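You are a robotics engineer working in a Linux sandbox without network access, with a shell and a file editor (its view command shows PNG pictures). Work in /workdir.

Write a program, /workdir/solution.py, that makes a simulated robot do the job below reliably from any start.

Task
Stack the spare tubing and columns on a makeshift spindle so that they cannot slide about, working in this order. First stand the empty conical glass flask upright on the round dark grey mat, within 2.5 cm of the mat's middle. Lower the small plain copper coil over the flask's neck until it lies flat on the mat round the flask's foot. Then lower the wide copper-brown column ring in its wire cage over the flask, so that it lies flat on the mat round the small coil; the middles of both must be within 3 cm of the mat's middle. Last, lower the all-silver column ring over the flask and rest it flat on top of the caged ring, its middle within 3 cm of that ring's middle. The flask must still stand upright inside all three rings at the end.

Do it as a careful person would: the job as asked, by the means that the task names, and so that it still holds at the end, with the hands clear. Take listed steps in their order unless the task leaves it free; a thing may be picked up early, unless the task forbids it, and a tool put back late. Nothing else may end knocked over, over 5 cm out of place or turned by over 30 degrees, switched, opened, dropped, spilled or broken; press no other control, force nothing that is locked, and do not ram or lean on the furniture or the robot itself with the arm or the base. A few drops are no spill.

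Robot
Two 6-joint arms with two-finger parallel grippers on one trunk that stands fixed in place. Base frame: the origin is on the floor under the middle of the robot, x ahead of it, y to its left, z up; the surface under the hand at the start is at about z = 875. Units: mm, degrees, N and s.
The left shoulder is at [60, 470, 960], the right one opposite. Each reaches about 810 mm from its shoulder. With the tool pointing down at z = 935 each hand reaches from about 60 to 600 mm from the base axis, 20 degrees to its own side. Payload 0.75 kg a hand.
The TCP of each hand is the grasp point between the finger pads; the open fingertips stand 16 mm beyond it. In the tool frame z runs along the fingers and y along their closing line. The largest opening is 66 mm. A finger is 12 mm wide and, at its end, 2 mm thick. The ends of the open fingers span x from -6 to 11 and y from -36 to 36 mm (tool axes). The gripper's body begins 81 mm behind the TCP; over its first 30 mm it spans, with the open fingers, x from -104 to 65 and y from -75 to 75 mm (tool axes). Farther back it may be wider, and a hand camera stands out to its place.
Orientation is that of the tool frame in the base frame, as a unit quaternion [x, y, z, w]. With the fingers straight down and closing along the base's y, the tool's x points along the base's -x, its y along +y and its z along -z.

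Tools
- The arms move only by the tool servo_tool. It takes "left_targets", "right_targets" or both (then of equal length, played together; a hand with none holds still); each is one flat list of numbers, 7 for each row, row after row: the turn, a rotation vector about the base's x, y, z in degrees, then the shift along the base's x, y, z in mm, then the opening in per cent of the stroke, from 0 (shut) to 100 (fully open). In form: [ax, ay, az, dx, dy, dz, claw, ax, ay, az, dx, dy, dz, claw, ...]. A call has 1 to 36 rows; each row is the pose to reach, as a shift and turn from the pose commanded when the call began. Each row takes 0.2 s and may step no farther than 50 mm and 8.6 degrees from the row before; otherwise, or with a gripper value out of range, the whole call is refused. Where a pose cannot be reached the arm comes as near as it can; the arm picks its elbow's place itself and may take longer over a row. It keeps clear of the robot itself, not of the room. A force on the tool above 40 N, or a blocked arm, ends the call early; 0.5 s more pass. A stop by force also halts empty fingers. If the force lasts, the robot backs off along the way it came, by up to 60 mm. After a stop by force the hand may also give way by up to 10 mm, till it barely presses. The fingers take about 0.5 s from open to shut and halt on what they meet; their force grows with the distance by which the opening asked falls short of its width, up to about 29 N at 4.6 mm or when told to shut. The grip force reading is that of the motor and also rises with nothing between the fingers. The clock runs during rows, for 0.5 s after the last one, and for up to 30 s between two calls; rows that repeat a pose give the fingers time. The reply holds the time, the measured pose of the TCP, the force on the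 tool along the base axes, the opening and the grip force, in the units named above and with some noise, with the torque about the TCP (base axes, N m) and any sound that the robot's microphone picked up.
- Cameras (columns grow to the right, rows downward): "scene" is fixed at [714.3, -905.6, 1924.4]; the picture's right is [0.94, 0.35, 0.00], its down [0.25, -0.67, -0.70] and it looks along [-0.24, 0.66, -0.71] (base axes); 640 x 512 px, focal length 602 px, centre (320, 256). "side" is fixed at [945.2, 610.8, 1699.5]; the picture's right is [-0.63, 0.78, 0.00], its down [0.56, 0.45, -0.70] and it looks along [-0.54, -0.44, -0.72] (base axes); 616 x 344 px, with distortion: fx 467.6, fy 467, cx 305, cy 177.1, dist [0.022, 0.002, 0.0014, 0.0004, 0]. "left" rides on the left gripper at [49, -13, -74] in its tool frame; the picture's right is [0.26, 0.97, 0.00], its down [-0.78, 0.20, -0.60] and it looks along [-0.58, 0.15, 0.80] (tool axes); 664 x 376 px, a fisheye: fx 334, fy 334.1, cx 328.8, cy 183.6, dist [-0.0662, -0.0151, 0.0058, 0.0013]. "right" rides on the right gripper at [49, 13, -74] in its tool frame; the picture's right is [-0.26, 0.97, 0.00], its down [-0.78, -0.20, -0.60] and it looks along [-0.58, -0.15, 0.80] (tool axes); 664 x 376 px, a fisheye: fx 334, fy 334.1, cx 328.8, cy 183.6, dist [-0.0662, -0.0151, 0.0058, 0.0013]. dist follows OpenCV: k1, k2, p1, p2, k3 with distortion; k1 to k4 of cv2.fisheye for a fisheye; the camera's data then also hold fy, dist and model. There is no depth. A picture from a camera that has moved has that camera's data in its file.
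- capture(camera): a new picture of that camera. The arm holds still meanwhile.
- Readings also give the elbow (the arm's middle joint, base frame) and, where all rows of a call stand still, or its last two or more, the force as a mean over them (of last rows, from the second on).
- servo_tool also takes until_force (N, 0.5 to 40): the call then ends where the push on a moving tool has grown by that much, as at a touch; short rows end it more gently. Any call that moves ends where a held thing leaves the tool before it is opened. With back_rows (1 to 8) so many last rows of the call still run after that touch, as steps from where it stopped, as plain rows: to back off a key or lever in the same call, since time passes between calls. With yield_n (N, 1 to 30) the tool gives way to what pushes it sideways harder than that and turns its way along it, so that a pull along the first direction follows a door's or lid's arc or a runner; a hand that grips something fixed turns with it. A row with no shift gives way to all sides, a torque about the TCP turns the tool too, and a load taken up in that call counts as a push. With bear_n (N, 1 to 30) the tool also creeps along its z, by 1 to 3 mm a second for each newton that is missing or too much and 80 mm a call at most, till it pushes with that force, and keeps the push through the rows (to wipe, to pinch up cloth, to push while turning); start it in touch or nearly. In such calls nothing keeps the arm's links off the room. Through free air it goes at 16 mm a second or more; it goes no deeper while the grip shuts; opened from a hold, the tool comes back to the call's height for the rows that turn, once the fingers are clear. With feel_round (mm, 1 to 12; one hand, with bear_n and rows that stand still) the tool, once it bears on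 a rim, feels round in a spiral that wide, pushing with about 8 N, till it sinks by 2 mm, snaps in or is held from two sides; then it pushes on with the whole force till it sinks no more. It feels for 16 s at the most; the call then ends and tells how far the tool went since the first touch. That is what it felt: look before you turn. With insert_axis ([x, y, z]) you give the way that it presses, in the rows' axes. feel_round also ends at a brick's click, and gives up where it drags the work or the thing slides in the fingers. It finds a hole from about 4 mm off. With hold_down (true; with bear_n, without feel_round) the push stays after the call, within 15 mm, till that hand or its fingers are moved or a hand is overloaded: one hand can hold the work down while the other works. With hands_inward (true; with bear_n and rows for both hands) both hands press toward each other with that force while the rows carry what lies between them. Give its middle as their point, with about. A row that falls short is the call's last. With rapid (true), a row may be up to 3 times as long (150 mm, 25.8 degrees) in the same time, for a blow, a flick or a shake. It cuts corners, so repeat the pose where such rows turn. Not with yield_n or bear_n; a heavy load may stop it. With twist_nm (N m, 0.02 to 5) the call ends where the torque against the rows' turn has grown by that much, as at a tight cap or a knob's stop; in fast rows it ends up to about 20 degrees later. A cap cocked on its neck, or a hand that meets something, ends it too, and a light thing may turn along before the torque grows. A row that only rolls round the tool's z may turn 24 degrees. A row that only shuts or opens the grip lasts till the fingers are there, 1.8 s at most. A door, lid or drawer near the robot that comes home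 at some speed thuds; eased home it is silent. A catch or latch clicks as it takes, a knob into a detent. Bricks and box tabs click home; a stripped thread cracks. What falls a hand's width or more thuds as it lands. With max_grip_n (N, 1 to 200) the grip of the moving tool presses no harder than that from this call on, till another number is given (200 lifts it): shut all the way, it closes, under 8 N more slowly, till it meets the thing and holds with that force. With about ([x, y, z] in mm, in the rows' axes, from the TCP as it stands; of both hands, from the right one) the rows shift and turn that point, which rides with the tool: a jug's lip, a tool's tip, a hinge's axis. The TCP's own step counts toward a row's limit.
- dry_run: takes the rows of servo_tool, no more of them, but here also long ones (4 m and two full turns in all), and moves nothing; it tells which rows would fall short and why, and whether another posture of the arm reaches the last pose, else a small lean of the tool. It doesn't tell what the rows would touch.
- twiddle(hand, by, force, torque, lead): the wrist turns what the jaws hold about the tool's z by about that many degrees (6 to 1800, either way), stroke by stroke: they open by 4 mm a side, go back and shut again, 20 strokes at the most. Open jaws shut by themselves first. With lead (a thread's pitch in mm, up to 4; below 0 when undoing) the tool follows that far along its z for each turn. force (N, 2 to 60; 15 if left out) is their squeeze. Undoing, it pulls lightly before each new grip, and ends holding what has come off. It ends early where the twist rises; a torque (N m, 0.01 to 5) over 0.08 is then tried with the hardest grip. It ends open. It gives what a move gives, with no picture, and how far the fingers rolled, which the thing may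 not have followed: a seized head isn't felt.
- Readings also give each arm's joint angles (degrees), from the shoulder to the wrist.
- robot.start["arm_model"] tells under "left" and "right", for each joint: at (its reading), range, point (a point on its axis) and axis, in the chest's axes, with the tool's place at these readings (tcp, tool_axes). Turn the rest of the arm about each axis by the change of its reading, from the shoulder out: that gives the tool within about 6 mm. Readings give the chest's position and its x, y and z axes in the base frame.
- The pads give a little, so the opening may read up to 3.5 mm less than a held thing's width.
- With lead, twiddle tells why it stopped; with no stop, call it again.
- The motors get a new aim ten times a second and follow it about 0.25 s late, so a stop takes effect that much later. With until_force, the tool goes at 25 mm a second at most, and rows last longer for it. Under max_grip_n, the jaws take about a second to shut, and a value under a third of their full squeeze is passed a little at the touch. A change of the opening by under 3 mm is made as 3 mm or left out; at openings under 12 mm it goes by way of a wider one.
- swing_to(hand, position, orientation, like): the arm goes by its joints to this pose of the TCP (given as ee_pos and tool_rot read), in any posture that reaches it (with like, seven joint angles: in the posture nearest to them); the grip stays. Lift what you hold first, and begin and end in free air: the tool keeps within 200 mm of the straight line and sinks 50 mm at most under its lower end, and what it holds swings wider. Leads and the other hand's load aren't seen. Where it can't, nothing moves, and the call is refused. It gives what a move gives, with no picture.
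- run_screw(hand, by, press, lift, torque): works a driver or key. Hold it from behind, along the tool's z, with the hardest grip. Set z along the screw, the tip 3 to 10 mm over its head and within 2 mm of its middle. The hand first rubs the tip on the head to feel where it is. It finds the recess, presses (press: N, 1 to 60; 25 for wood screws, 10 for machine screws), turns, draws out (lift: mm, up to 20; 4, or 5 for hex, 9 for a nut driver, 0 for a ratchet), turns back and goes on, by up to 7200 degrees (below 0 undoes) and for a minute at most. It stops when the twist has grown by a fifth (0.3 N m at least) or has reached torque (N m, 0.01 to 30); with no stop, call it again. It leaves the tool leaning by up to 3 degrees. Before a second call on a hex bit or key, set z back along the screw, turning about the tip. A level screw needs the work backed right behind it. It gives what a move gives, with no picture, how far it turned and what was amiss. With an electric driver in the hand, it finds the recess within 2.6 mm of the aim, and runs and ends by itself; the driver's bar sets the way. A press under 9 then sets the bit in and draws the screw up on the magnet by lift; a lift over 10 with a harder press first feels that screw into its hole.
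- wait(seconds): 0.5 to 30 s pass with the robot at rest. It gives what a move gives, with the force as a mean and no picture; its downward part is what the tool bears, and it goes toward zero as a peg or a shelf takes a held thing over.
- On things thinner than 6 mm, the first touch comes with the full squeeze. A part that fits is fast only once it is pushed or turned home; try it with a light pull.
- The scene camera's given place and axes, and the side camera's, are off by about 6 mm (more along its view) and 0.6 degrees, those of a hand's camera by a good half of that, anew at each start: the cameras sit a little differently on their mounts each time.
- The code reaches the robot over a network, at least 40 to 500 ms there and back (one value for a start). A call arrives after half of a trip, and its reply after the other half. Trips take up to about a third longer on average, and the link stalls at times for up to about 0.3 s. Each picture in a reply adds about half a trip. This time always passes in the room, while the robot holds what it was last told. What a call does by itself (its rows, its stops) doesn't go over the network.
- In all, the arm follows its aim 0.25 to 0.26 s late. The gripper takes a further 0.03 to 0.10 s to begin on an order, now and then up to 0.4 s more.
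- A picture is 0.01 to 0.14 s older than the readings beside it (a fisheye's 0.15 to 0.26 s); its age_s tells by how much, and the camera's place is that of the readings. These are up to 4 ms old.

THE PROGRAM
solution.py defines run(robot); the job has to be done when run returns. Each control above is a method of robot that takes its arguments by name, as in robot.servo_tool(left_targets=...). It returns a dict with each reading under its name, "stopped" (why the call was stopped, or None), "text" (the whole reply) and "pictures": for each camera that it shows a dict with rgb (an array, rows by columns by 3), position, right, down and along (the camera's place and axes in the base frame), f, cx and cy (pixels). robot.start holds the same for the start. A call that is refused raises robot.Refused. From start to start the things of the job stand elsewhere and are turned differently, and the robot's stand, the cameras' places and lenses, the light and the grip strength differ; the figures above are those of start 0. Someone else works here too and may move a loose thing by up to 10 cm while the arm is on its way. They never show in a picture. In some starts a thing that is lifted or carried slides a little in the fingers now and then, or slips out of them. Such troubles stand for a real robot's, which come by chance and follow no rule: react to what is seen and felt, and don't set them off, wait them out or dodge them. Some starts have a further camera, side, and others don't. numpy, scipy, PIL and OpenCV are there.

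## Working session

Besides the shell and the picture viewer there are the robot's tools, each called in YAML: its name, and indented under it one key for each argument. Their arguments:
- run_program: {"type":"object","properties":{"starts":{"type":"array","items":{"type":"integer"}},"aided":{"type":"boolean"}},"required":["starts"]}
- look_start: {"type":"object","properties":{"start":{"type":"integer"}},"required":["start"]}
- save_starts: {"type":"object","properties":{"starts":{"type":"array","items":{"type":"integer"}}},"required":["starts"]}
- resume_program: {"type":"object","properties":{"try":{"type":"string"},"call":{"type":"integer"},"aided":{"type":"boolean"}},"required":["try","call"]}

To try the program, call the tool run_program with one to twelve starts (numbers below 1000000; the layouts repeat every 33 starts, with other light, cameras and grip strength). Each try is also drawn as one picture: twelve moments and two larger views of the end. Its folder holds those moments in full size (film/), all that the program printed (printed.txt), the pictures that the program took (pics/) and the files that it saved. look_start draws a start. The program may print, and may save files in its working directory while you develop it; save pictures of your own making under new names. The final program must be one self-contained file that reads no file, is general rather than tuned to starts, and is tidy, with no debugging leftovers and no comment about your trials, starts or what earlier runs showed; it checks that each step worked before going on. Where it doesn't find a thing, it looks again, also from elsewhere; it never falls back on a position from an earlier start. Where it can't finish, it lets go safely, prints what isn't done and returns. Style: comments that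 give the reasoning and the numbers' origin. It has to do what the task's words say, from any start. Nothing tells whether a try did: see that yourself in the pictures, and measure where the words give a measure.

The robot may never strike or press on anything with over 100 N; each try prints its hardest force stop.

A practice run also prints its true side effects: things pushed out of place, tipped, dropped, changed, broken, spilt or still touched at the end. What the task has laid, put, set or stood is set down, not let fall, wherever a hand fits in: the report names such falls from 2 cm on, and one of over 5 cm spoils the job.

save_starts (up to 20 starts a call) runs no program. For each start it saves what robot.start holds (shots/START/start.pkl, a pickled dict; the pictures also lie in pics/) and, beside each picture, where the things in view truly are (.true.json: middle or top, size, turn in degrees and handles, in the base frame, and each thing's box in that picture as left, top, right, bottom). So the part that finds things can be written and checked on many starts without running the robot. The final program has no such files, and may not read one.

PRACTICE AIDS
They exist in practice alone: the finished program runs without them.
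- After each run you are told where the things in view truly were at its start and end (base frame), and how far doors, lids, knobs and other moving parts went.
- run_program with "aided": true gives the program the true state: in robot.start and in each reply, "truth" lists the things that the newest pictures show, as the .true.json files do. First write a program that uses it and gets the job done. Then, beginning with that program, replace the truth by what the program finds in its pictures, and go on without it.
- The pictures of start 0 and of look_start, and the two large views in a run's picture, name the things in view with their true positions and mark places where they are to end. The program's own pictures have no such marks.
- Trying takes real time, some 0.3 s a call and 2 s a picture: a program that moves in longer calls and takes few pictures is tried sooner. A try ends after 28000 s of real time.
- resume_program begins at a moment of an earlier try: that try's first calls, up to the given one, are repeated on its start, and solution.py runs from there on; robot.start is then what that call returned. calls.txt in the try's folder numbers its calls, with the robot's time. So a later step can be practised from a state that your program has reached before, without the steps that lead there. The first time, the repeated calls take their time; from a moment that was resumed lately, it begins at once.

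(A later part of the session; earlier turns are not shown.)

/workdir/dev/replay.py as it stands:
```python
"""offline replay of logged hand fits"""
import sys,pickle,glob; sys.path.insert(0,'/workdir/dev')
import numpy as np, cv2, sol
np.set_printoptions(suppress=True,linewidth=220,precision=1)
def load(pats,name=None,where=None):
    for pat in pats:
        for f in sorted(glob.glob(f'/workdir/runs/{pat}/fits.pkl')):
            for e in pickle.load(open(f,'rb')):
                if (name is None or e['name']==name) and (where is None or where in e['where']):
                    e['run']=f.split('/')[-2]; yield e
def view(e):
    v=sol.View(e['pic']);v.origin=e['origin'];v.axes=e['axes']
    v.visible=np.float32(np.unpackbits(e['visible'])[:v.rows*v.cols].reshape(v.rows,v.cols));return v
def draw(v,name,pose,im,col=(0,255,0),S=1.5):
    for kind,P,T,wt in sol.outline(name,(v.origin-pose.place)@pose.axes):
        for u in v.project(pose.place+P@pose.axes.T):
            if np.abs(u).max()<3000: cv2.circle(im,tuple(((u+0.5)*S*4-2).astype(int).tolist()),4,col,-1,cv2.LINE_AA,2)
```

```bash
cd /workdir; sed -n 420,800p dev/sol.py
```

```text
FRICTION = np.array([0.1, 0.85, 0.35, 0.1, 0.1, 0.1])  # each joint stops this far short of its aim
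FINGERS_DOWN = np.diag([-1.0, 1.0, -1.0])
STROKE = 66.0
FULL_STRETCH = 598  # shoulder to wrist, of 606 mm
TOUCH = 9.5  # N upward on the hand; on a free way down, friction alone shows as up to 8.5

# Corners of one finger in tool axes, y counted from its pad, as the hand's camera shows it.
FINGER = np.array([(x, y, z) for z, xs, ys in ((17, (-4, 10), (-1, 3)), (-25, (-22, 20), (2, 24)),
                                               (-45, (-32, 31), (4, 31)), (-58, (-32, 31), (5, 31)),
                                               (-75, (-24, 24), (6, 31))) for x in xs for y in ys], float)
# What sticks out of the open hand: fingertips, finger roots, the rail's ends and the two cameras.
HAND = np.array([(x, side * y, z) for side in (1, -1) for x, y, z in (
    (0, 26, 16), (-30, 55, -45), (30, 55, -45), (-20, 83, -81), (20, 83, -81),
    (-104, 25, -81), (-60, 25, -81), (65, 30, -74))], float)


class Arm:
    """One arm.  Its orientations are the true ones, as far as its camera has told them."""

    def __init__(self, robot, side):
        self.robot, self.side = robot, side
        self.sign = 1 if side == "left" else -1
        self.shoulder = np.array([60.0, 470.0 * self.sign, 960.0])
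        self.skew = np.eye(3)  # from the hand's orientation as read to the true one, in tool axes
        self.camera_ahead = 0.0  # the camera truly sits so much farther along its view than its data say
        self.sightings = 0
        self.last_way = np.zeros(6)  # the way each joint last turned
        self.opening = STROKE
        self.take_readings(robot.start)

    def take_readings(self, reply):
        self.place = np.array(reply[self.side + "_ee_pos"], float)
        self.read_axes = Rotation.from_quat(reply[self.side + "_tool_rot"]).as_matrix()
        self.width = reply[self.side + "_width"]
        self.push = reply[self.side + "_force"][2]

    @property
    def axes(self):
        return self.read_axes @ self.skew

    def stretch(self, place, axes):
        """Distance from the shoulder to the wrist."""
        return np.linalg.norm(place - WRIST * (axes @ self.skew.T)[:, 2] - self.shoulder)

    def joints(self, place, axes):
        axes = axes @ self.skew.T
        wrist = place - WRIST * axes[:, 2] - self.shoulder
        cosine = (wrist @ wrist - UPPER_ARM ** 2 - FOREARM ** 2) / (2 * UPPER_ARM * FOREARM)
        bend = np.arccos(np.clip(cosine, -1, 1))
        slant = (np.arctan2(np.hypot(*wrist[:2]), wrist[2])
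                 - np.arctan2(FOREARM * np.sin(bend), UPPER_ARM + FOREARM * np.cos(bend)))
        arm = np.degrees([np.arctan2(wrist[1], wrist[0]), slant, bend])
        m = (about_z(arm[0]) @ about_y(arm[1] + arm[2])).T @ axes
        return np.append(arm, np.degrees([np.arctan2(m[1, 2], m[0, 2]), np.arccos(np.clip(m[2, 2], -1, 1)),
                                          np.arctan2(m[2, 1], -m[2, 0])]))

    def reading_at(self, q):
        upper = about_z(q[0]) @ about_y(q[1])
        fore = upper @ about_y(q[2])
        axes = fore @ about_z(q[3]) @ about_y(q[4]) @ about_z(q[5])
        return self.shoulder + UPPER_ARM * upper[:, 2] + FOREARM * fore[:, 2] + WRIST * axes[:, 2], axes

    def servo(self, rows, **options):
        reply = self.robot.servo_tool(**{self.side + "_targets": np.ravel(rows).tolist()}, **options)
        self.take_readings(reply)
        if reply["stopped"]:
            self.last_way = np.zeros(6)
            raise Setback(f"the {self.side} arm was stopped: {reply['stopped']}")

    def follow(self, path):
        """Go through poses.  Each joint's aim leads by its friction, so that it arrives."""
        for first in range(0, len(path), 30):
            last = self.joints(self.place, self.axes)
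            origin, origin_axes = self.reading_at(last + FRICTION * self.last_way)
            rows = []
            for place, axes in path[first:first + 30]:
                q = self.joints(place, axes)
                turns = np.abs(q - last) > 0.12
                self.last_way, last = np.where(turns, np.sign(q - last), self.last_way), np.where(turns, q, last)
                aim, aim_axes = self.reading_at(q + FRICTION * self.last_way)
                rows.append([*turn_vector(aim_axes @ origin_axes.T), *(aim - origin), 100 * self.opening / STROKE])
            self.servo(rows + rows[-1:])  # the repeated row lets the hand come to rest for a picture
            if np.linalg.norm(self.place - place) > 40:  # soft joints leave 15 mm at most
                self.last_way = np.zeros(6)
                raise Setback(f"the {self.side} arm cannot go that way")

    def line(self, place, axes, step, carried):
        """Poses on the straight way to a pose; `carried` (tool axes) is the point that keeps to it."""
        start, start_axes = self.place + self.axes @ carried, self.axes
        # Turn about the vertical the way round that keeps the hand's last joint within its range.
        change = self.joints(place, axes) - self.joints(self.place, start_axes)
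        wanted = change[0] - change[5]
        yaw = np.degrees(np.arctan2(*axes[1::-1, 1]) - np.arctan2(*start_axes[1::-1, 1]))
        yaw += 360 * np.round((wanted - yaw) / 360)
        rest = turn_vector(about_z(-yaw) @ axes @ start_axes.T)
        shift = place + axes @ carried - start
        angle = np.hypot(yaw, np.linalg.norm(rest))
        length = np.linalg.norm(shift) + np.radians(angle) * np.linalg.norm(carried)
        count = int(max(length / step, angle / 6)) + 1
        path = []
        for share in np.arange(1, count + 1) / count:
            turned = about_z(share * yaw) @ turn(share * rest) @ start_axes
            path.append((start + share * shift - turned @ carried, turned))
        return path

    def move(self, place, axes=None, step=25, carried=np.zeros(3)):
        self.follow(self.line(place, self.axes if axes is None else axes, step, carried))

    def settle(self, place, axes, step=25, within=2.5):
        """Move, and make up for what the soft joints leave undone, unless the hand meets something."""
        for _ in range(3):
            self.move(place, axes, step)
            miss = np.linalg.norm(self.place - place)
            if miss < within or (self.push > TOUCH and self.place[2] > place[2]):
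                break
        if miss > 10:
            raise Setback(f"the {self.side} hand stays {miss:.0f} mm short of its aim")

    def feel_down(self, place, axes):
        """Go down in small steps until the hand is borne near a pose; tell how far above it that is."""
        gap = self.place[2] - place[2]
        for _ in range(int(max(gap, 0) / 2) + 6):
            if gap < -7 or self.push > TOUCH + 5 * (gap > 3):  # heights are known to about 3 mm
                break
            before = gap
            self.move(at_height(place, self.place[2] - 3.5), axes)
            gap = self.place[2] - place[2]
            if gap < 2 and before - gap < 1:
                break
        return gap

    def within_reach(self, place, axes):
        """This place, drawn toward the shoulder as far as the arm needs."""
        while self.stretch(place, axes) > FULL_STRETCH and apart(place, self.shoulder) > 100:
            place = place + 3 * unit(at_height(self.shoulder - place, 0))
        return place

    def rise(self, z, step=25):
        if self.place[2] < z - 5:
            self.move(self.within_reach(at_height(self.place, z), self.axes), step=step)

    def grip(self, opening):
        # A limit over the gripper's own force keeps the full squeeze, but makes the jaws shut gently.
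        self.opening = min(opening, STROKE)
        self.servo([[0, 0, 0, 0, 0, 0, 100 * self.opening / STROKE]] * 3, max_grip_n=40)

    def look(self):
        view = View(self.robot.capture(camera=self.side)["pictures"][self.side])
        view.origin += self.camera_ahead * view.axes[:, 2]
        view.rotate(self.axes @ self.read_axes.T, self.place)
        for side in (1, -1):
            view.hide(self.place + ((FINGER + [0, self.width / 2, 0]) * [1, side, 1]) @ self.axes.T)
        return view

    def level_by(self, view, pose):
        """Take the tilt of a thing that lies flat as the hand's own error, and correct both."""
        fix = turn(between(pose.axes[:, 2], UP))
        self.skew = self.read_axes.T @ fix @ self.axes
        view.rotate(fix, self.place)
        return pose.moved(self.place - fix @ self.place, fix)

    def range_by(self, view, pose):
        """Take the height of a thing on the bench as the camera's error, and correct both.

        Along its view the camera's place is off by up to 10 mm, the arm's height by about 3, so
        the error is averaged over the sightings and a fifth of it is left to the arm.
        """
        self.sightings += 1
        step = np.clip(pose.place[2] - BENCH, -12, 12) * 0.8 / self.sightings
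        self.camera_ahead += step
        return pose.moved(step * view.axes[:, 2], np.eye(3))

    def usual_hold(self, name):
        """Pose of a thing in the tool frame when it is held as intended.

        The pads' middle line lies at x = 2.  A ring lies on the side away from the hand's camera,
        which leaves the camera a free view of it.
        """
        kind = KINDS[name]
        axes = (FINGERS_DOWN @ about_y(kind.lean)).T
        pinched = np.array([2, self.sign * kind.wall, kind.grip_depth])
        return Pose(pinched - kind.grip_height * axes[:, 2], axes)

    def strain(self, place, axes, spare):
        """Cost of a pose: low in the middle of the arm's range, infinite outside it.

        The hand keeps to one half of its roll: on the way to the other, the wrist bends too far.
        """
        stretch, q = self.stretch(place, axes), self.joints(place, axes)
        if stretch > FULL_STRETCH - spare or not (10 < self.sign * q[5] < 165 and abs(q[3]) < 80 and 15 < q[4] < 110):
            return np.inf
        return ((max(stretch - 470, 0) / 80) ** 2 + (max(350 - stretch, 0) / 60) ** 2
                + (max(abs(q[5]) - 130, 0) / 50) ** 2)


def hand_pose(hold, place, azimuth):
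    """Pose of the hand at which a thing with this hold stands level at a place."""
    axes = about_z(azimuth) @ FINGERS_DOWN @ turn(between(hold.axes[:, 2], -UP))
    return place - axes @ hold.place, axes


# --------------------------------------------------------------------------------------- job

# A thing's own outline matches with 0.3 to 0.6 where it lies free, and with 0.2 or so deep in the
# stack.  Clutter stays under 0.2 at a given place, but a wide search turns up some with 0.3.
FAIR_MATCH, GOOD_MATCH, SURE_MATCH = 0.15, 0.22, 0.32
OVER_LIP = 106 + 15  # above the flask's foot: a ring's underside just before it is threaded on
# What each thing is centred on and how far off it may end: the task's figures less 3 mm for measuring.
CENTRED_ON = {"flask": ("mat", 22), "coil": ("mat", 27), "cage": ("mat", 27), "silver": ("cage", 27)}


def found(pose, match=GOOD_MATCH):
    return pose.match > match and pose.seen > 0.17


DRUM = 34


def drum(pose, radius, height):
    """Corners of a body that takes in a round thing."""
    return pose.place + np.vstack([hoop(radius, z, 16)[0] for z in (0, height)]) @ pose.axes.T


def lying_at(place, z=BENCH):
    return Pose(at_height(place, z), np.eye(3))


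class Job:
    def __init__(self, robot):
        self.robot = robot
        self.arms = [Arm(robot, "left"), Arm(robot, "right")]
        self.things = {}  # name: its pose when it was last seen
        self.lost = set(KINDS)  # what has to be looked for
        self.in_vain = []  # (name, place) where a hand's camera looked and did not find it
        self.astray = set()  # what has fallen, and so may lean on something
        self.pile = []  # what has been put in the stack, from the bottom
        self.sound = 0  # how many of those have been seen to lie right
        self.held = None  # (arm, name, pose in the tool frame)
        self.fumbles = 0  # setbacks since the held thing was picked up
        self.shaken = False  # whether the stack has to be looked at before anything more goes on it

    def free_arms(self):
        return [arm for arm in self.arms if self.held is None or arm is not self.held[0]]

    # ------------------------------------------------------------------------------ finding

    def survey(self):
        """Find what is lost, roughly, with the fixed cameras."""
        for arm in reversed(self.free_arms()):
            self.park(arm)
        views = [View(self.robot.capture(camera=camera)["pictures"][camera])
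                 for camera in ("scene", "side") if camera in self.robot.start["pictures"]]
        for name in [name for name in KINDS if name in self.lost]:
            spread = doubt(UP, 0, shift=1, slide=4, spin=10 * (name == "mat"))
            hits = [fit(view, name, guess, spread, 100)
                    for view in views for guess in search(view, name, BENCH_AREA, ways_to_lie(name, BENCH), 6)]
            hits = [hit for hit in hits if self.could_be(name, hit)
                    and all(apart(hit.place, place) > 25 for n, place in self.in_vain if n == name)]
            if hits:  # a place that both cameras agree on, within their errors, counts for more
                best = max(hits, key=lambda a: a.evidence + max(
                    (b.evidence for b in hits if b is not a and apart(a.place, b.place) < 40), default=0) / 2)
                if best.evidence > 0.17:
                    self.things[name] = Pose(at_height(best.place, BENCH), best.axes, best.match, best.seen)
                    self.lost.remove(name)

    def sweep(self):
        """Look for what is still lost with the hands' cameras: where it last was, then all over the bench."""
        last = [self.things[name].place for name in KINDS if name in self.lost and name in self.things]
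        for arm in self.arms:
            places = [place for place in last if arm.sign * place[1] >= 0]
            for place in places + [(400, arm.sign * y) for y in (90, 290, 490)]:
                if self.lost:
                    spot = lying_at(place)
                    view = self.look_down(arm, spot.place, 150)
                    for name in [name for name in KINDS if name in self.lost]:
                        pose = self.find_near(view, name, spot, 170)
                        if found(pose, SURE_MATCH) and self.could_be(name, pose):
                            self.things[name] = arm.level_by(view, pose)
                            self.lost.remove(name)

    def could_be(self, name, pose):
        """A find has to lie on the bench, and not be the other of the two big rings, which look alike."""
        other = {"silver": "cage", "cage": "silver"}.get(name)
        if other and other not in self.lost and apart(pose.place, self.things[other].place) < 25:
            return False
        return (abs(pose.place[2] - BENCH) < 20
                and np.all(BENCH_AREA[0] < pose.place[:2]) and np.all(pose.place[:2] < BENCH_AREA[1]))

    def miss(self, name):
        """A thing is not where it was thought to be, so what lies loose may have been mixed up."""
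        self.in_vain.append((name, self.things[name].place))
        self.lost |= {name} | {n for n in ORDER if n not in self.pile and self.held is None}
        return Setback(f"the {KINDS[name].label} is not under the hand")

    def refind(self, view, name, guess, tip=3.0, slide=6.0, shift=4.0):
        """Fit a thing that should lie flat near a guess; `tip` is the doubt in the camera's aim."""
        spread = doubt(guess.place - view.origin, tip, shift=shift, slide=slide, spin=12 * (name == "mat"))
        return fit(view, name, guess, spread)

    def find_near(self, view, name, guess, within=130):
        """The same, where the thing may have been pushed aside since."""
        pose = self.refind(view, name, guess, slide=10)
        if not found(pose, SURE_MATCH):
            area = guess.place[:2] + np.array([[-within], [within]])
            others = [self.refind(view, name, hit) for hit in search(view, name, area, ways_to_lie(name, guess.place[2]), 3)]
            pose = max([pose] + [p for p in others if found(p, SURE_MATCH) and self.could_be(name, p)],
                       key=lambda p: p.match * min(p.seen, 0.4))
        return pose

    def find_fallen(self, view, name, guess):
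        """The same for a ring that has fallen, and so may lie or lean on something."""
        on_top = None
        if name == "silver" and "cage" in self.pile:  # the cage's wires would pass for it
            cage = self.refind(view, "cage", self.things["cage"], slide=10)
            on_top = self.refind(view, name, Pose(cage.place + 34 * cage.axes[:, 2], cage.axes), 1, 12, 2)
            view.hide(drum(cage, 89, DRUM))
        area = guess.place[:2] + np.array([[-130], [130]])
        hits = [guess] + search(view, name, area, ways_to_lie(name, BENCH, leaning=True), 3)
        for tip in (6, 3):
            hits = [fit(view, name, hit, doubt(UP, tip, shift=tip), 3000) for hit in hits]
        pose = max(hits, key=lambda p: p.match * min(p.seen, 0.4))
        # The silver ring tips off the cage only when it is over 33 mm off its middle.
        return on_top if on_top and not (found(pose) and apart(pose.place, cage.place) > 33) else pose

    def look_down(self, arm, place, lift):
        """A view from straight above a place, between the open fingers, `lift` over the flask's neck."""
        bearing = np.degrees(np.arctan2(*(place - arm.shoulder)[1::-1]))
        target, axes = hand_pose(arm.usual_hold("flask"), place + lift * UP, bearing - 140 * arm.sign)
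        self.make_way(arm)
        arm.rise(TRAVEL)
        arm.opening = STROKE
        arm.move(arm.within_reach(target, axes), axes)
        return arm.look()

    def sight(self, arm, name):
        """Measure a thing that lies below the hand."""
        view = arm.look()
        pose = self.find_near(view, name, self.things[name])
        flat = name not in self.astray and name not in self.pile
        if not flat:
            leaning = fit(view, name, pose, doubt(UP, 7, shift=8, slide=4), 4000)
            pose = leaning if leaning.match > pose.match + 0.04 else pose
        if not found(pose):
            raise self.miss(name)
        self.things[name] = arm.range_by(view, arm.level_by(view, pose)) if flat else pose
        return self.things[name]

    def check_hold(self, view, spread=None):
        """Measure how the held thing sits in the fingers now, and blank it out of the view."""
        arm, name, hold = self.held
        kind = KINDS[name]
        if arm.width < kind.width / 2:
            raise Setback(f"the {kind.label} is not in the fingers")
        guess = hold.moved(arm.place, arm.axes)
        lever = guess.place - arm.place
        pose = fit(view, name, guess, doubt(lever, 0.5, swing=1, shift=0.5) if spread is None else spread)
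        if pose.match < 0.85 * hold.match:  # it may have slid; a near miss must not be taken for that
            slid = fit(view, name, guess, doubt(lever, 6, swing=6, shift=6), 4000)
            pose = slid if found(slid) and slid.match > pose.match + 0.05 else pose
        pose.match = max(pose.match, 0.9 * hold.match)
        self.held = (arm, name, pose.within(arm.place, arm.axes))
        if kind.wall:
            wall = np.array([hoop(kind.wall + r, z, 24)[0] for r in (-7, 10) for z in (0, kind.height + 1)])
            for i in range(24):
                view.hide(pose.place + wall[:, [i - 1, i]].reshape(-1, 3) @ pose.axes.T)
        else:
            view.hide(pose.place + hoop(16, kind.height - 2, 16)[0] @ pose.axes.T)

    def first_fault(self, arm, view):
        """Measure the whole stack; (how many things lie right from the bottom, what ails the next)."""
        flask = self.find_near(view, "flask", self.things["flask"])
        if not found(flask) or flask.tilt > 12:  # the hand's own tilt is known to 7 degrees
            return 0, "is not seen standing upright"
        poses = {"flask": arm.level_by(view, flask)}
        for name in self.pile[1:]:
            guess = Pose(poses["flask"].place + (RESTS_AT[name] - 3) * UP, np.eye(3))
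            poses[name] = self.refind(view, name, guess, tip=1, slide=8, shift=2)
        guess = Pose(poses["flask"].place - 3 * UP, self.things["mat"].axes)
        if "cage" in poses:  # the big rings may hide the mat's rim, and their own is easily taken for it
            for name in self.pile[2:]:
                view.hide(poses[name].place + np.vstack([hoop(89, z, 16)[0] for z in (0, 34)]))
```

```bash
cd /workdir; sed -n 800,1190p dev/sol.py
```

```text
                view.hide(poses[name].place + np.vstack([hoop(89, z, 16)[0] for z in (0, 34)]))
            mat = self.refind(view, "mat", guess, tip=1, slide=8, shift=2)
            if found(mat, SURE_MATCH):
                poses["mat"] = mat
        else:
            poses["mat"] = self.find_near(view, "mat", guess)
            if not found(poses["mat"]):
                return 0, "is not seen to be on the mat"
        self.things.update((name, pose) for name, pose in poses.items() if found(pose, FAIR_MATCH))
        for count, name in enumerate(self.pile):
            pose, (base, allowed) = poses[name], CENTRED_ON[name]
            if not found(pose, FAIR_MATCH) or pose.tilt > 12:  # from above, tilt shows to some 7 degrees
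                return count, "is not seen lying flat round the flask"
            if base in poses and apart(pose.place, poses[base].place) > allowed:
                return count, f"is {apart(pose.place, poses[base].place):.0f} mm off the {KINDS[base].label}'s middle"
            if name == "cage" and apart(pose.place, poses["coil"].place) > 20:  # it has 15 mm of play
                return count, "rests on the coil"
        return len(self.pile), None

    def inspect(self, arm):
        """Tell what in the stack is not as the task asks, if anything; a fault has to show in two views."""
        for lift in (110, 150):
            count, fault = self.first_fault(arm, self.look_down(arm, self.things["flask"].place, lift))
            if fault is None:
                break
        self.sound = count
        return fault and f"the {KINDS[self.pile[count]].label} {fault}"

    # ----------------------------------------------------------------------------- planning

    def plan(self, arm, name, hold, place, lift=60, spare=0):
        """(cost, azimuth) of the best way to hold a thing at a place and up to `lift` above it."""
        roll = arm.joints(arm.place, arm.axes)[5]
        others = [(pose.place, KINDS[other]) for other, pose in self.things.items() if other not in (name, "mat")]
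        options = []
        for azimuth in range(0, 360, 5):
            low, axes = hand_pose(hold, place, azimuth)
            cost = arm.strain(low, axes, spare) + arm.strain(low + lift * UP, axes, spare)
            cost += abs(arm.joints(low, axes)[5] - roll) / 200
            points = low + HAND @ axes.T
            for middle, kind in others:
                if apart(middle, place) > 30:
                    beside = kind.radius + 30 - apart(points, middle)
                    above = middle[2] + kind.height + 20 - points[:, 2]
                    cost += (max(np.minimum(beside, above).max(), 0) / 10) ** 2
                elif kind.radius < KINDS[name].wall:  # a finger has to fit in between it and the ring
                    cost += (max(kind.radius + 20 - apart(low, middle), 0) / 4) ** 2
            # Racks and the press stand behind the things, so the hand keeps to the robot's side.
            cost += (max(points[:, 0].max() - place[0] - 30, 0) / 30) ** 2
            options.append((cost, azimuth))
        return min(options)

    def azimuth(self, arm, name, hold, place, lift=60):
        cost, azimuth = self.plan(arm, name, hold, place, lift)
        if not np.isfinite(cost):
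            raise Setback(f"the {arm.side} hand does not reach that far with the {KINDS[name].label}")
        return azimuth

    def cost(self, arm, name, place, lift=60):
        """As seen from afar, when 15 mm of reach are kept in hand for the error of the place."""
        return self.plan(arm, name, arm.usual_hold(name), place, lift, 15)[0]

    def goal(self, name):
        """Roughly where a thing belongs, and how far above that it has to get first."""
        if name == "flask":
            return at_height(self.things["mat"].place, BENCH + 3), KINDS[name].headroom
        return at_height(self.things["flask"].place, BENCH + RESTS_AT[name]), OVER_LIP + 3 - RESTS_AT[name]

    def free_place(self, name, arms):
        """A free spot off the mat, not far from the thing, that these arms reach."""
        mat, start, radius = self.things["mat"].place, self.things[name].place, KINDS[name].radius
        # The bench is known to be there, and clear of clutter, as far as the things themselves reach.
        near = min(pose.place[0] - KINDS[n].radius for n, pose in self.things.items())
        far = mat[0] + KINDS["mat"].radius
        options = []
        for distance in np.array([100, 120, 140, 220, 300, 340]) + radius:
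            for angle in range(0, 360, 10):
                place = at_height(mat + distance * about_z(angle)[:, 0], BENCH)
                if near < place[0] - radius and place[0] + radius < far and abs(place[1]) + radius < 620 and all(
                        apart(pose.place, place) > KINDS[n].radius + radius + 20
                        for n, pose in self.things.items() if n not in (name, "mat")):
                    cost = sum(self.cost(arm, name, place) for arm in arms) + apart(place, start) / 100
                    options.append((cost, *place))
        if not options or not np.isfinite(min(options)[0]):
            raise Setback(f"there is no free spot within reach for the {KINDS[name].label}")
        return np.array(min(options)[1:])

    def clear_height(self, place, axes):
        """The least height of the TCP at which the hand and what it holds clear all else here."""
        _, name, hold = self.held
        kind, points, underside = KINDS[name], HAND @ axes.T, axes @ hold.place
        heights = [BENCH + kind.headroom + 6 - underside[2]]
        for other, pose in self.things.items():
            # A place that the other hand or a fixed camera has measured may be off by 25 mm.
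            top, radius = pose.place[2] + KINDS[other].height, KINDS[other].radius + 25
            if other != name:
                heights.extend(top + 15 - points[apart(place + points, pose.place) < radius + 15, 2])
                if apart(place + underside, pose.place) < radius + kind.radius + 15 * (other == "flask"):
                    heights.append(top + kind.headroom - underside[2])
        return max(heights)

    # ------------------------------------------------------------------------------- moving

    def park(self, arm):
        """Fold an arm in front of its shoulder, out of the other's way and the cameras' view."""
        place = arm.shoulder + [260, 0, 140]
        if np.linalg.norm(arm.place - place) > 60:
            arm.rise(TRAVEL)
            arm.move(place, about_z(-60 * arm.sign) @ FINGERS_DOWN, step=35)

    def make_way(self, arm):
        for other in self.arms:
            if other is not arm:
                self.park(other)

    def pick(self, arm, name):
        kind, hold = KINDS[name], arm.usual_hold(name)

        def grip_pose(azimuth):
            pose = self.things[name]
            target, axes = hand_pose(hold, pose.place, azimuth)
            if name == "silver" and name in self.pile:  # less deep, or the fingertips catch the cage too
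                target = target + 9 * UP
            return pose.place + turn(between(UP, pose.axes[:, 2])) @ (target - pose.place), axes

        self.make_way(arm)
        # Look from high up, from just above it and with the fingers round it: it may have been moved.
        for _ in range(5):
            arm.rise(TRAVEL)
            place = self.things[name].place
            nested = any(apart(place, self.things[n].place) < kind.wall for n in self.pile if n != name)
            arm.opening = kind.width + 18 if nested else kind.opening
            azimuth = self.azimuth(arm, name, hold, place)
            for height, allowed in ((None, 40), (45, 12), (0, 8)):
                aimed, (target, axes) = self.things[name].place, grip_pose(azimuth)
                if height is None:
                    arm.move(arm.within_reach(at_height(target, TRAVEL), axes), axes, step=35)
                else:
                    arm.settle(target + height * UP, axes, *((25, 5) if height else (12, 3)))
                if apart(self.sight(arm, name).place, aimed) > allowed:
                    break
            else:
                break
        else:
            raise Setback(f"the {kind.label} is not where it was seen a moment before")
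        target, axes = grip_pose(azimuth)
        if name == "coil":  # it is so low that the fingertips go right down, and only just off the bench again
            arm.feel_down(target - 4.5 * UP, axes)
            for _ in range(3):
                arm.move(at_height(target, arm.place[2] + 1.5), axes)
                if arm.push < 3:
                    break
        elif np.linalg.norm(target - arm.place) > 3:
            arm.settle(target, axes)
        pose = self.things[name]
        hold = pose.within(arm.place, arm.axes)
        arm.grip(0)
        if not kind.width / 2 < arm.width < kind.width + 12:
            raise Setback(f"the fingers shut to {arm.width:.0f} mm, which is not the {kind.label}")
        self.held, self.fumbles = (arm, name, hold), 0
        if name in self.pile:
            self.pile.remove(name)
        arm.move(arm.place + 15 * UP, step=8)
        # The pads turn a ring a little as they shut, until its wall lies flat between them.
        self.check_hold(arm.look(), doubt(pose.place - target, 2, swing=6, shift=3))

    def travel(self, place, azimuth):
        """Take the held thing to above a place, all the way no higher than it has to: it may slip."""
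        arm, _, hold = self.held
        target, axes = hand_pose(hold, place, azimuth)
        way = [(arm.place, arm.axes)] + arm.line(at_height(target, arm.place[2]), axes, 22, hold.place)
        heights = np.array([self.clear_height(*pose) for pose in way])
        heights = np.minimum(np.maximum.accumulate(heights), np.maximum.accumulate(heights[::-1])[::-1])
        path, z = [], arm.place[2]
        for (point, axes), here, ahead in zip(way, heights, [*heights[1:], heights[-1]]):
            z = max(here, z - 25) if path else z
            path.append((at_height(point, z), axes))
            while z < max(here, ahead - 10) - 1:  # straight up before what is in the way
                z = min(z + 25, max(here, ahead))
                path.append((at_height(point, z), axes))
        arm.follow([(arm.within_reach(point, axes), axes) for point, axes in path[1:]])

    def carry(self, place, azimuth, step):
        """Take the held thing straight to a place near by, level."""
        arm, _, hold = self.held
        arm.settle(*hand_pose(hold, place, azimuth), step, 4)

    def set_down(self, place, azimuth):
        """Lower the held thing until it is borne."""
        arm, name, hold = self.held
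        self.carry(place + 9 * UP, azimuth, 10)
        gap = arm.feel_down(*hand_pose(hold, place, azimuth))
        if gap > 8:
            raise Setback(f"the {KINDS[name].label} meets something {gap:.0f} mm above its place")

    def let_go(self, z):
        """Open the fingers round what now rests at this height, and draw them out."""
        arm, name, hold = self.held
        self.things[name], self.held = lying_at(hold.moved(arm.place, arm.axes).place, z), None
        self.astray.discard(name)
        arm.grip(arm.width + (20 if name == "flask" else 10))
        arm.move(arm.place + 45 * UP, step=12)
        arm.rise(TRAVEL + 20)

    def put_on_bench(self, place):
        arm, name, hold = self.held
        azimuth = self.azimuth(arm, name, hold, place)
        self.travel(place, azimuth)
        self.check_hold(arm.look())
        self.set_down(place, azimuth)
        self.let_go(BENCH)

    def put_aside(self):
        if self.held is not None:
            arm, name, hold = self.held
            self.things[name] = hold.moved(arm.place, arm.axes)
            self.put_on_bench(self.free_place(name, [arm]))

    def fetch(self, name):
        """Pick a thing up with a hand that can stack it; the other hand passes it on if need be."""
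        take = [self.cost(arm, name, self.things[name].place) for arm in self.arms]
        put = [self.cost(arm, name, *self.goal(name)) for arm in self.arms]
        giver = taker = self.arms[int(np.argmin(np.add(take, put)))]
        if not np.isfinite(np.add(take, put).min()):
            # Beyond the reach of both, the nearer hand has a try: the cost keeps some reach in hand.
            giver, taker = (min(zip(costs, [apart(arm.shoulder, place) for arm in self.arms], self.arms))[2]
                            for costs, place in ((take, self.things[name].place), (put, self.goal(name)[0])))
        if giver is not taker:
            spot = self.free_place(name, self.arms)
            self.pick(giver, name)
            self.put_on_bench(spot)
        self.pick(taker, name)

    def aim(self, name, view):
        """Exactly where the held thing belongs, as this view shows it."""
        arm, _, hold = self.held
        if name == "flask":
            return self.things["mat"].place + 3 * UP
        middle = flask = self.things["flask"].place
        if name != "coil":
            below = ORDER[ORDER.index(name) - 1]
            ring = self.refind(view, below, Pose(flask, np.eye(3)), tip=0.7, slide=7, shift=1.5)
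            if not found(ring):
                raise Setback(f"the {KINDS[below].label} is not seen round the flask")
            if name == "silver":
                return at_height(ring.place, flask[2] + KINDS["cage"].height)
            middle = (flask + ring.place) / 2
        # The coil has 17 mm of play round the foot, the caged ring 15 round the coil.  Part of it goes
        # to the finger inside, and part to the gripper's rail, which passes 12 mm behind the neck.
        outward = -np.sign(hold.place[1]) * arm.axes[:, 1]
        backward = unit(at_height(-arm.axes[:, 2], 0))
        return at_height(middle + 4 * outward + 5 * backward, flask[2])

    def stack(self):
        """Put the held thing in its place in the stack."""
        arm, name, _ = self.held
        anchor = "mat" if name == "flask" else "flask"
        # Stop short, back from the goal and toward the fingers by these shares of a ring's radius (for
        # the flask, of the coil's): from there neither the held thing nor the fingers hide much of it.
        radius = KINDS[name].wall or KINDS["coil"].wall
        way = at_height(self.held[2].moved(arm.place, arm.axes).place - self.things["mat"].place, 0)
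        if name == "flask" and np.linalg.norm(way) > 180:  # had it slid down, its foot would push the mat along
            brink = self.things["mat"].place + 160 * unit(way)
            self.travel(brink, self.azimuth(arm, name, self.held[2], brink, 30))
            self.check_hold(arm.look())
        for back, aside in ((0.85, 0.55), (0.75, 0.7)) * 2:
            aimed, lift = self.goal(name)
            azimuth = self.azimuth(arm, name, self.held[2], aimed, lift)
            self.travel(aimed + radius * about_z(azimuth) @ [back, -arm.sign * aside, 0], azimuth)
            view = arm.look()
            self.check_hold(view)
            pose = self.find_near(view, anchor, self.things[anchor])
            if found(pose):
                pose = arm.level_by(view, pose)
                moved = apart(pose.place, aimed) > 35  # the two hands' measurements differ by up to 25
                if moved and anchor == "flask":
                    raise Setback("the flask has been moved from its place on the mat")
                self.things[anchor] = pose
                if not moved:
                    break
        else:
            raise self.miss(anchor)
        place = self.aim(name, view)
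        if name != "flask":
            foot = self.things["flask"].place[2]
            self.carry(at_height(place, foot + OVER_LIP), azimuth, 25)
            # Look once more with the ring round the neck, where there is still much room.
            self.carry(at_height(place, foot + 58), azimuth, 15)
            view = arm.look()
            self.check_hold(view)
            place = self.aim(name, view)
        self.set_down(place, azimuth)
        self.pile.append(name)
        self.let_go(place[2])
        fault = self.inspect(arm)
        if fault:
            raise Setback(fault)

    # ------------------------------------------------------------------------- the whole job

    def work(self):
        """Go on from the present state until the stack stands."""
        while self.sound < len(ORDER):
            name = ORDER[self.sound]
            if self.lost:
                self.survey()
            if self.lost or self.shaken or (self.held is not None and self.held[1] != name):
                self.put_aside()
            if self.lost:
                self.sweep()
            for needed in ("mat", "flask", name):
                if needed in self.lost:
                    raise Setback(f"the {KINDS[needed].label} is nowhere to be seen")
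            # What has fallen on or near the mat, and what lies over a misplaced thing, has to go first.
            in_the_way = self.pile[self.sound + 1:] + [
                other for other in ORDER if other in self.astray - self.lost - {name}
                and apart(self.things[other].place, self.things["mat"].place) < 250]
            if self.shaken:
                if self.pile:
                    self.inspect(min(self.arms, key=lambda arm: apart(arm.shoulder, self.things["flask"].place)))
                self.shaken = False
            elif in_the_way:
                self.fetch(in_the_way[-1])
                self.shaken = True
            else:
                if self.held is None:
                    self.fetch(name)
                self.stack()

    def take_stock(self):
        """After a setback: let what has fallen come to rest, and draw an empty hand clear."""
        reply = self.robot.wait(seconds=1)
        for arm in self.arms:
            arm.take_readings(reply)
        if self.held is not None:
            arm, name, hold = self.held
            self.fumbles += 1
            if arm.width < KINDS[name].width / 2:
                self.things[name], self.held = lying_at(hold.moved(arm.place, arm.axes).place), None
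                self.astray.add(name)
            # A fall may upset the stack, and a fault in it may be what keeps a thing from its place.
            self.shaken |= self.held is None or self.fumbles > 1
        for arm in self.free_arms():
            if arm.place[2] < TRAVEL - 20:
                arm.grip(arm.width + 10)
                arm.rise(TRAVEL, step=15)

    def lower_here(self):
        """The last resort for a held thing: straight down until it is borne."""
        if self.held is not None:
            arm, _, hold = self.held
            arm.feel_down(arm.place - (hold.moved(arm.place, arm.axes).place[2] - BENCH) * UP, arm.axes)
            self.let_go(BENCH)

    def withdraw(self):
        for arm in self.free_arms():
            self.park(arm)


def run(robot):
    job, setbacks = Job(robot), []

    def attempt(*steps):
        try:
            for step in steps:
                step()
            return True
        except (Setback, robot.Refused) as why:
            print("Setback:", why)
            setbacks.append("".join(filter(str.isalpha, str(why))))  # the same, whatever the figures
            return False

    done = attempt(job.work)
    # The same setback over and over will not go away, and each new try is a risk to what stands.
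    while not done and len(setbacks) < 16 and setbacks.count(setbacks[-1]) < 4:
        done = attempt(job.take_stock, job.work)
    if not done and not attempt(job.take_stock, job.put_aside):
        attempt(job.take_stock, job.lower_here)
    attempt(job.withdraw)
    if done:
        print("The stack stands.")
    else:
        print("Not done, or not seen to be right:", ", ".join(KINDS[name].label for name in ORDER[job.sound:]))
```

```bash
cd /workdir; cat dev/wrap.py; cat dev/rs.py; cat dev/lg.sh; cat dev/t20.py; cat dev/stub.py; ls runs | tail -40
```

```text
"""dev harness: runs dev/sol.py with logging"""
import sys,pickle,time,os,traceback; sys.path.insert(0,'/workdir/dev')
import numpy as np, cv2
import sol
np.set_printoptions(suppress=True,linewidth=220,precision=1)
NM={'flask':'conical flask','mat':'mouse mat','coil':'tubing coil','cage':'capillary column','silver':'packed column'}
LOG=None;truth={};state={'n':0,'clock':0}
def log(*a): print(*a,file=LOG,flush=True)
def where():
    f=sys._getframe(2);n=[]
    while f:
        if f.f_code.co_filename.endswith('sol.py') and f.f_code.co_name[0]!='<' and f.f_code.co_name not in('run','work','servo','follow','attempt'): n.append(f.f_code.co_name)
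        f=f.f_back
    return '/'.join(n[::-1])
class Proxy:
    def __init__(s,r): s._r=r;s.start=r.start;s.Refused=r.Refused;s.note(r.start)
    def note(s,r):
        for t in r.get('truth',[]):
            for k,v in NM.items():
                if t['name']==v:
                    o=truth.get(k)
                    if o and k!=state.get('held') and (np.linalg.norm(np.subtract(o['centre'],t['centre']))>6 or abs(o['tilt']-t['tilt'])>5): log('** moved',k,o['centre'],'->',t['centre'],'tilt',t['tilt'],'at call',state['n']+1)
                    truth[k]=t
    def __getattr__(s,k):
        f=getattr(s._r,k)
        def g(**kw):
            j=state.get('job');state['held']=j.held[1] if j and j.held else None
            d=DROP.get(state['held']) if k=='servo_tool' else None
            if d and where().endswith(d[0]):
                d[1]-=1
            if d and d[1]==0:
                del DROP[state['held']]
                key=[x for x in kw if x.endswith('_targets')][0];rows=np.reshape(kw[key],(-1,7)).copy()
                i=max(0,len(rows)-2-d[2]);rows=rows[:i+2];rows[i:,6]=min(100,(j.held[0].width+26)/.66)
                f(**{key:rows.ravel().tolist()});r=f(**{key:[0.0]*21});r['stopped']='injected drop';state['n']+=1
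            else: r=f(**kw)
            s.note(r);state['n']+=1
            if k=='capture':
                p=r['pictures'][kw['camera']];p['_id']=state['n']
            else:
                side='left' if 'left_targets' in kw or kw.get('hand')=='left' else 'right'
                extra=' '.join(f"{n}:{','.join(str(int(x)) for x in t['centre'][:2])},{int(t['foot_top_z'][0])},t{t['tilt']}" for n,t in truth.items() if n in('flask',state.get('name')))
                log(f"#{state['n']} {r['clock']:.0f}s {where()} {side[0]} n{len(kw.get(side+'_targets',[]))//7}",np.array(r[side+'_ee_pos']),'F',np.array(r[side+'_force']),'w',r[side+'_width'],r[side+'_grasp_force'],'q',np.array(r[side+'_joint angles'])[[0,1,3,4,5,6]].round().astype(int),r['stopped'] or '',extra, [l for l in r['text'].split('\n') if 'sound' in l.lower() or 'thud' in l.lower() or 'short' in l] or '')
            return r
        return g
def draw(view,name,pose,im,col=None,S=1.5):
    for kind,P,T,wt in sol.outline(name,(view.origin-pose.place)@pose.axes):
        for u in view.project(pose.place+P@pose.axes.T):
            if np.abs(u).max()<3000: cv2.circle(im,tuple(((u+0.5)*S*4-2).astype(int).tolist()),4,col or (0,255,0),-1,cv2.LINE_AA,2)
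FITS=[];DROP={}
def install():
    vi=sol.View.__init__
    def init(s,p): vi(s,p);s.pic=p;s.im=None
    sol.View.__init__=init
    f0=sol.fit
    def fit(view,name,guess,spread,*a,**k):
        t0=time.time();r=f0(view,name,guess,spread,*a,**k)
        if view.fisheye:
            tr=''
            if name in truth:
                t=truth[name];tr=f"true-off {r.place-np.array(t['centre'])+[0,0,t['size'][2]/2]} t{t['tilt']}"
            log(f"   fit#{view.pic.get('_id')} {where()} {name} {r.place} d{r.place-guess.place} tilt {sol.between(sol.UP,r.axes[:,2])[:2]} m {r.match:.2f} s {r.seen:.2f} {tr}")
            if view.im is None: view.im=cv2.resize(view.pic['rgb'][:,:,::-1],None,fx=1.5,fy=1.5,interpolation=cv2.INTER_CUBIC)
            draw(view,name,r,view.im,(0,255,0) if r.match>sol.GOOD_MATCH else (0,0,255))
            os.makedirs('ov',exist_ok=True);cv2.imwrite(f"ov/{view.pic.get('_id',0):03d}.jpg",view.im)
            FITS.append(dict(id=view.pic.get('_id'),pic=view.pic,origin=view.origin,axes=view.axes,visible=np.packbits(view.visible>0),name=name,guess=(guess.place,guess.axes),spread=spread,res=(r.place,r.axes,r.match,r.seen),truth=dict(truth),where=where()))
        return r
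    sol.fit=fit
    p0=sol.Job.pick
    def pick(s,arm,name,*a,**k): state['name']=name; return p0(s,arm,name,*a,**k)
    sol.Job.pick=pick
    s0=sol.Job.survey
    def survey(s,*a,**k):
        r=s0(s,*a,**k);log('survey',{n:(p.place[:2].round().tolist(),round(p.evidence,2)) for n,p in s.things.items()});return r
    sol.Job.survey=survey
    j0=sol.Job.__init__
    def ji(s,*a): j0(s,*a);state['job']=s
    sol.Job.__init__=ji
    e0=sol.Setback.__init__
    def e(s,*a): log('!!',where(),*a);e0(s,*a)
    sol.Setback.__init__=e
def provoke(robot):
    import json
    try: plan=json.load(open('/workdir/dev/provoke.json'))
    except FileNotFoundError: return
    mat=[t for t in robot.start['truth'] if t['name']=='mouse mat'][0]['centre']
    if 'drop' in plan:   # open the fingers at some row near the stack: (call, its number, rows before its end)
        rng=np.random.default_rng([plan['salt'],int(mat[0]),int(abs(mat[1])),int(robot.start['pictures']['scene']['rgb'].sum())%9973])
        for n in plan['drop']:
            u=rng.random()
            DROP[n]=(['stack/travel',1,int(rng.integers(0,6))] if u<.6 or n=='flask' else ['stack/carry/settle/move',1,int(rng.integers(0,3))] if u<.85 else ['stack/carry/settle/move',2,int(rng.integers(0,4))])
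        log('!! plan',DROP)
    what=plan.get('%d,%d'%tuple(mat[:2]));log('provoke',what)
    if not what: return
    if what[0]=='blind':   # the fixed cameras find nothing of these
        c0=sol.Job.could_be
        def could_be(s,name,pose): return c0(s,name,pose) and not (name in what[1:] and 'survey' in where())
        sol.Job.could_be=could_be
    if what[0]=='fault':   # the inspection of a pile of n things reports a fault in thing k, once
        f0=sol.Job.first_fault;left=[2]
        def first_fault(s,arm,view):
            r=f0(s,arm,view)
            if len(s.pile)==what[1] and left[0]: left[0]-=1;return what[2],'is said to be wrong'
            return r
        sol.Job.first_fault=first_fault
    if what[0]=='aim':   # the aim for this thing fails n times
        a0=sol.Job.aim;left=[what[2]];seen=[0]
        def aim(s,name,view):
            if name==what[1] and left[0] and 'x' and (len(what)<4 or s.held[0].place[2]<1010):
                left[0]-=1;raise sol.Setback('provoked')
            return a0(s,name,view)
        sol.Job.aim=aim
    if what[0]=='off':   # this thing is put down off its place, once
        a0=sol.Job.aim;left=[1 if what[1]=='flask' else 2]
        def aim(s,name,view):
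            r=a0(s,name,view)
            if name==what[1] and left[0]: left[0]-=1;r=r+what[2]
            return r
        sol.Job.aim=aim
def run(robot):
    global LOG
    LOG=open('log.txt','w');install()
    if 'truth' in robot.start: provoke(robot)
    try: sol.run(Proxy(robot))
    except Exception: log(traceback.format_exc()); raise
    finally:
        log('END',{k:(t['centre'],t['tilt']) for k,t in truth.items()})
        pickle.dump(FITS,open('fits.pkl','wb'))
"""summary of runs: python rs.py 009"""
import sys,glob,re,collections,numpy as np,ast
for pat in sys.argv[1:]:
  for d in sorted(glob.glob(f'/workdir/runs/{pat}*'),key=lambda d:(d.split('/')[-1][:3],int(d.split('start')[-1]))):
    try: L=open(d+'/log.txt').read().split('\n')
    except FileNotFoundError: continue
    print('==',d.split('/')[-1],[l for l in L if l.startswith('#')][-1].split()[:2])
    low=[]
    for l in L:
        if l.startswith(('!!','**','Trace')) or 'thud' in l or 'Error' in l: print('  ',l[:230])
        m=re.match(r'\s+fit#(\d+) (\S+) (\w+) .* m ([\d.]+) s ([\d.]+)',l)
        if m and (float(m[4])<0.3 or float(m[5])<0.25): low.append(f"{m[1]}:{m[2].replace('/refind','').replace('/find_near','')[-14:]}:{m[3]} {m[4]}/{m[5]}")
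        if l.startswith('END'):
            T=ast.literal_eval(l[4:])
            if len(T)==5:
                c={k:np.array(v[0]) for k,v in T.items()};o=lambda a,b:int(round(np.hypot(*(c[a]-c[b])[:2])))
                print('   end: flask',o('flask','mat'),'coil',o('coil','mat'),'cage',o('cage','mat'),'silver',o('silver','cage'),'z',[int(c[k][2]) for k in('flask','coil','cage','silver')],'tilt',[T[k][1] for k in('flask','coil','cage','silver')])
    if low: print('   low:','; '.join(low[:14]))
#!/bin/bash
# lg.sh run from to
awk -v a=$2 -v b=$3 '{ if (match($0,/#[0-9]+/)) n=substr($0,RSTART+1,RLENGTH-1)+0; if (n>=a && n<=b) print }' /workdir/runs/$1/log.txt | sed 's/ q \[[^]]*\]//; s/\/settle\/move//; s/find_near\/refind/fn/; s/  */ /g; s/the commanded pose is now the measured one//g' | cut -c1-${4:-190}
from replay import *
import time
seen=set();sol.DRUM=int(sys.argv[1])
J=sol.Job.__new__(sol.Job)
for e in load(sys.argv[3:],None,'sight'):
    n=e['name'];t=e['truth'].get(n)
    if n not in sys.argv[2] or (e['run'],e['id']) in seen: continue
    seen.add((e['run'],e['id']))
    c=np.array(t['centre']);mat=np.array(e['truth']['mat']['centre'])
    if sol.apart(c,mat)>170 or sol.apart(c,e['guess'][0])>70: continue
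    v=view(e);t0=time.time()
    J.pile=['flask','coil','cage'] if n=='silver' else ['flask'];k=np.array(e['truth']['cage']['centre'])
    J.things={'cage':sol.lying_at(k+[5,-5,0],878)}
    p=J.find_fallen(v,n,sol.lying_at(e['guess'][0]))
    mid=p.place+p.axes[:,2]*sol.KINDS[n].height/2
    print(e['run'][4:],e['id'],n,'off',int(sol.apart(c,mat)),'tilt',t['tilt'],'camz',round(v.origin[2]),'%.0fs'%(time.time()-t0),'->',mid-c,'tilt %.0f m %.2f s %.2f'%(p.tilt,p.match,p.seen),flush=True)
import sys; sys.path.insert(0,'/workdir/dev')
from wrap import run
013_start19
013_start24
013_start25
013_start26
013_start27
013_start28
013_start29
013_start30
013_start31
013_start32
014_start0
014_start18
014_start19
014_start24
014_start3
014_start7
015_start18
015_start19
015_start3
016_start1
016_start12
016_start3
016_start6
016_start8
017_start40
017_start41
017_start42
017_start43
018_start44
018_start45
018_start46
018_start47
018_start48
018_start6
019_start49
019_start50
019_start51
019_start52
019_start53
019_start54
```

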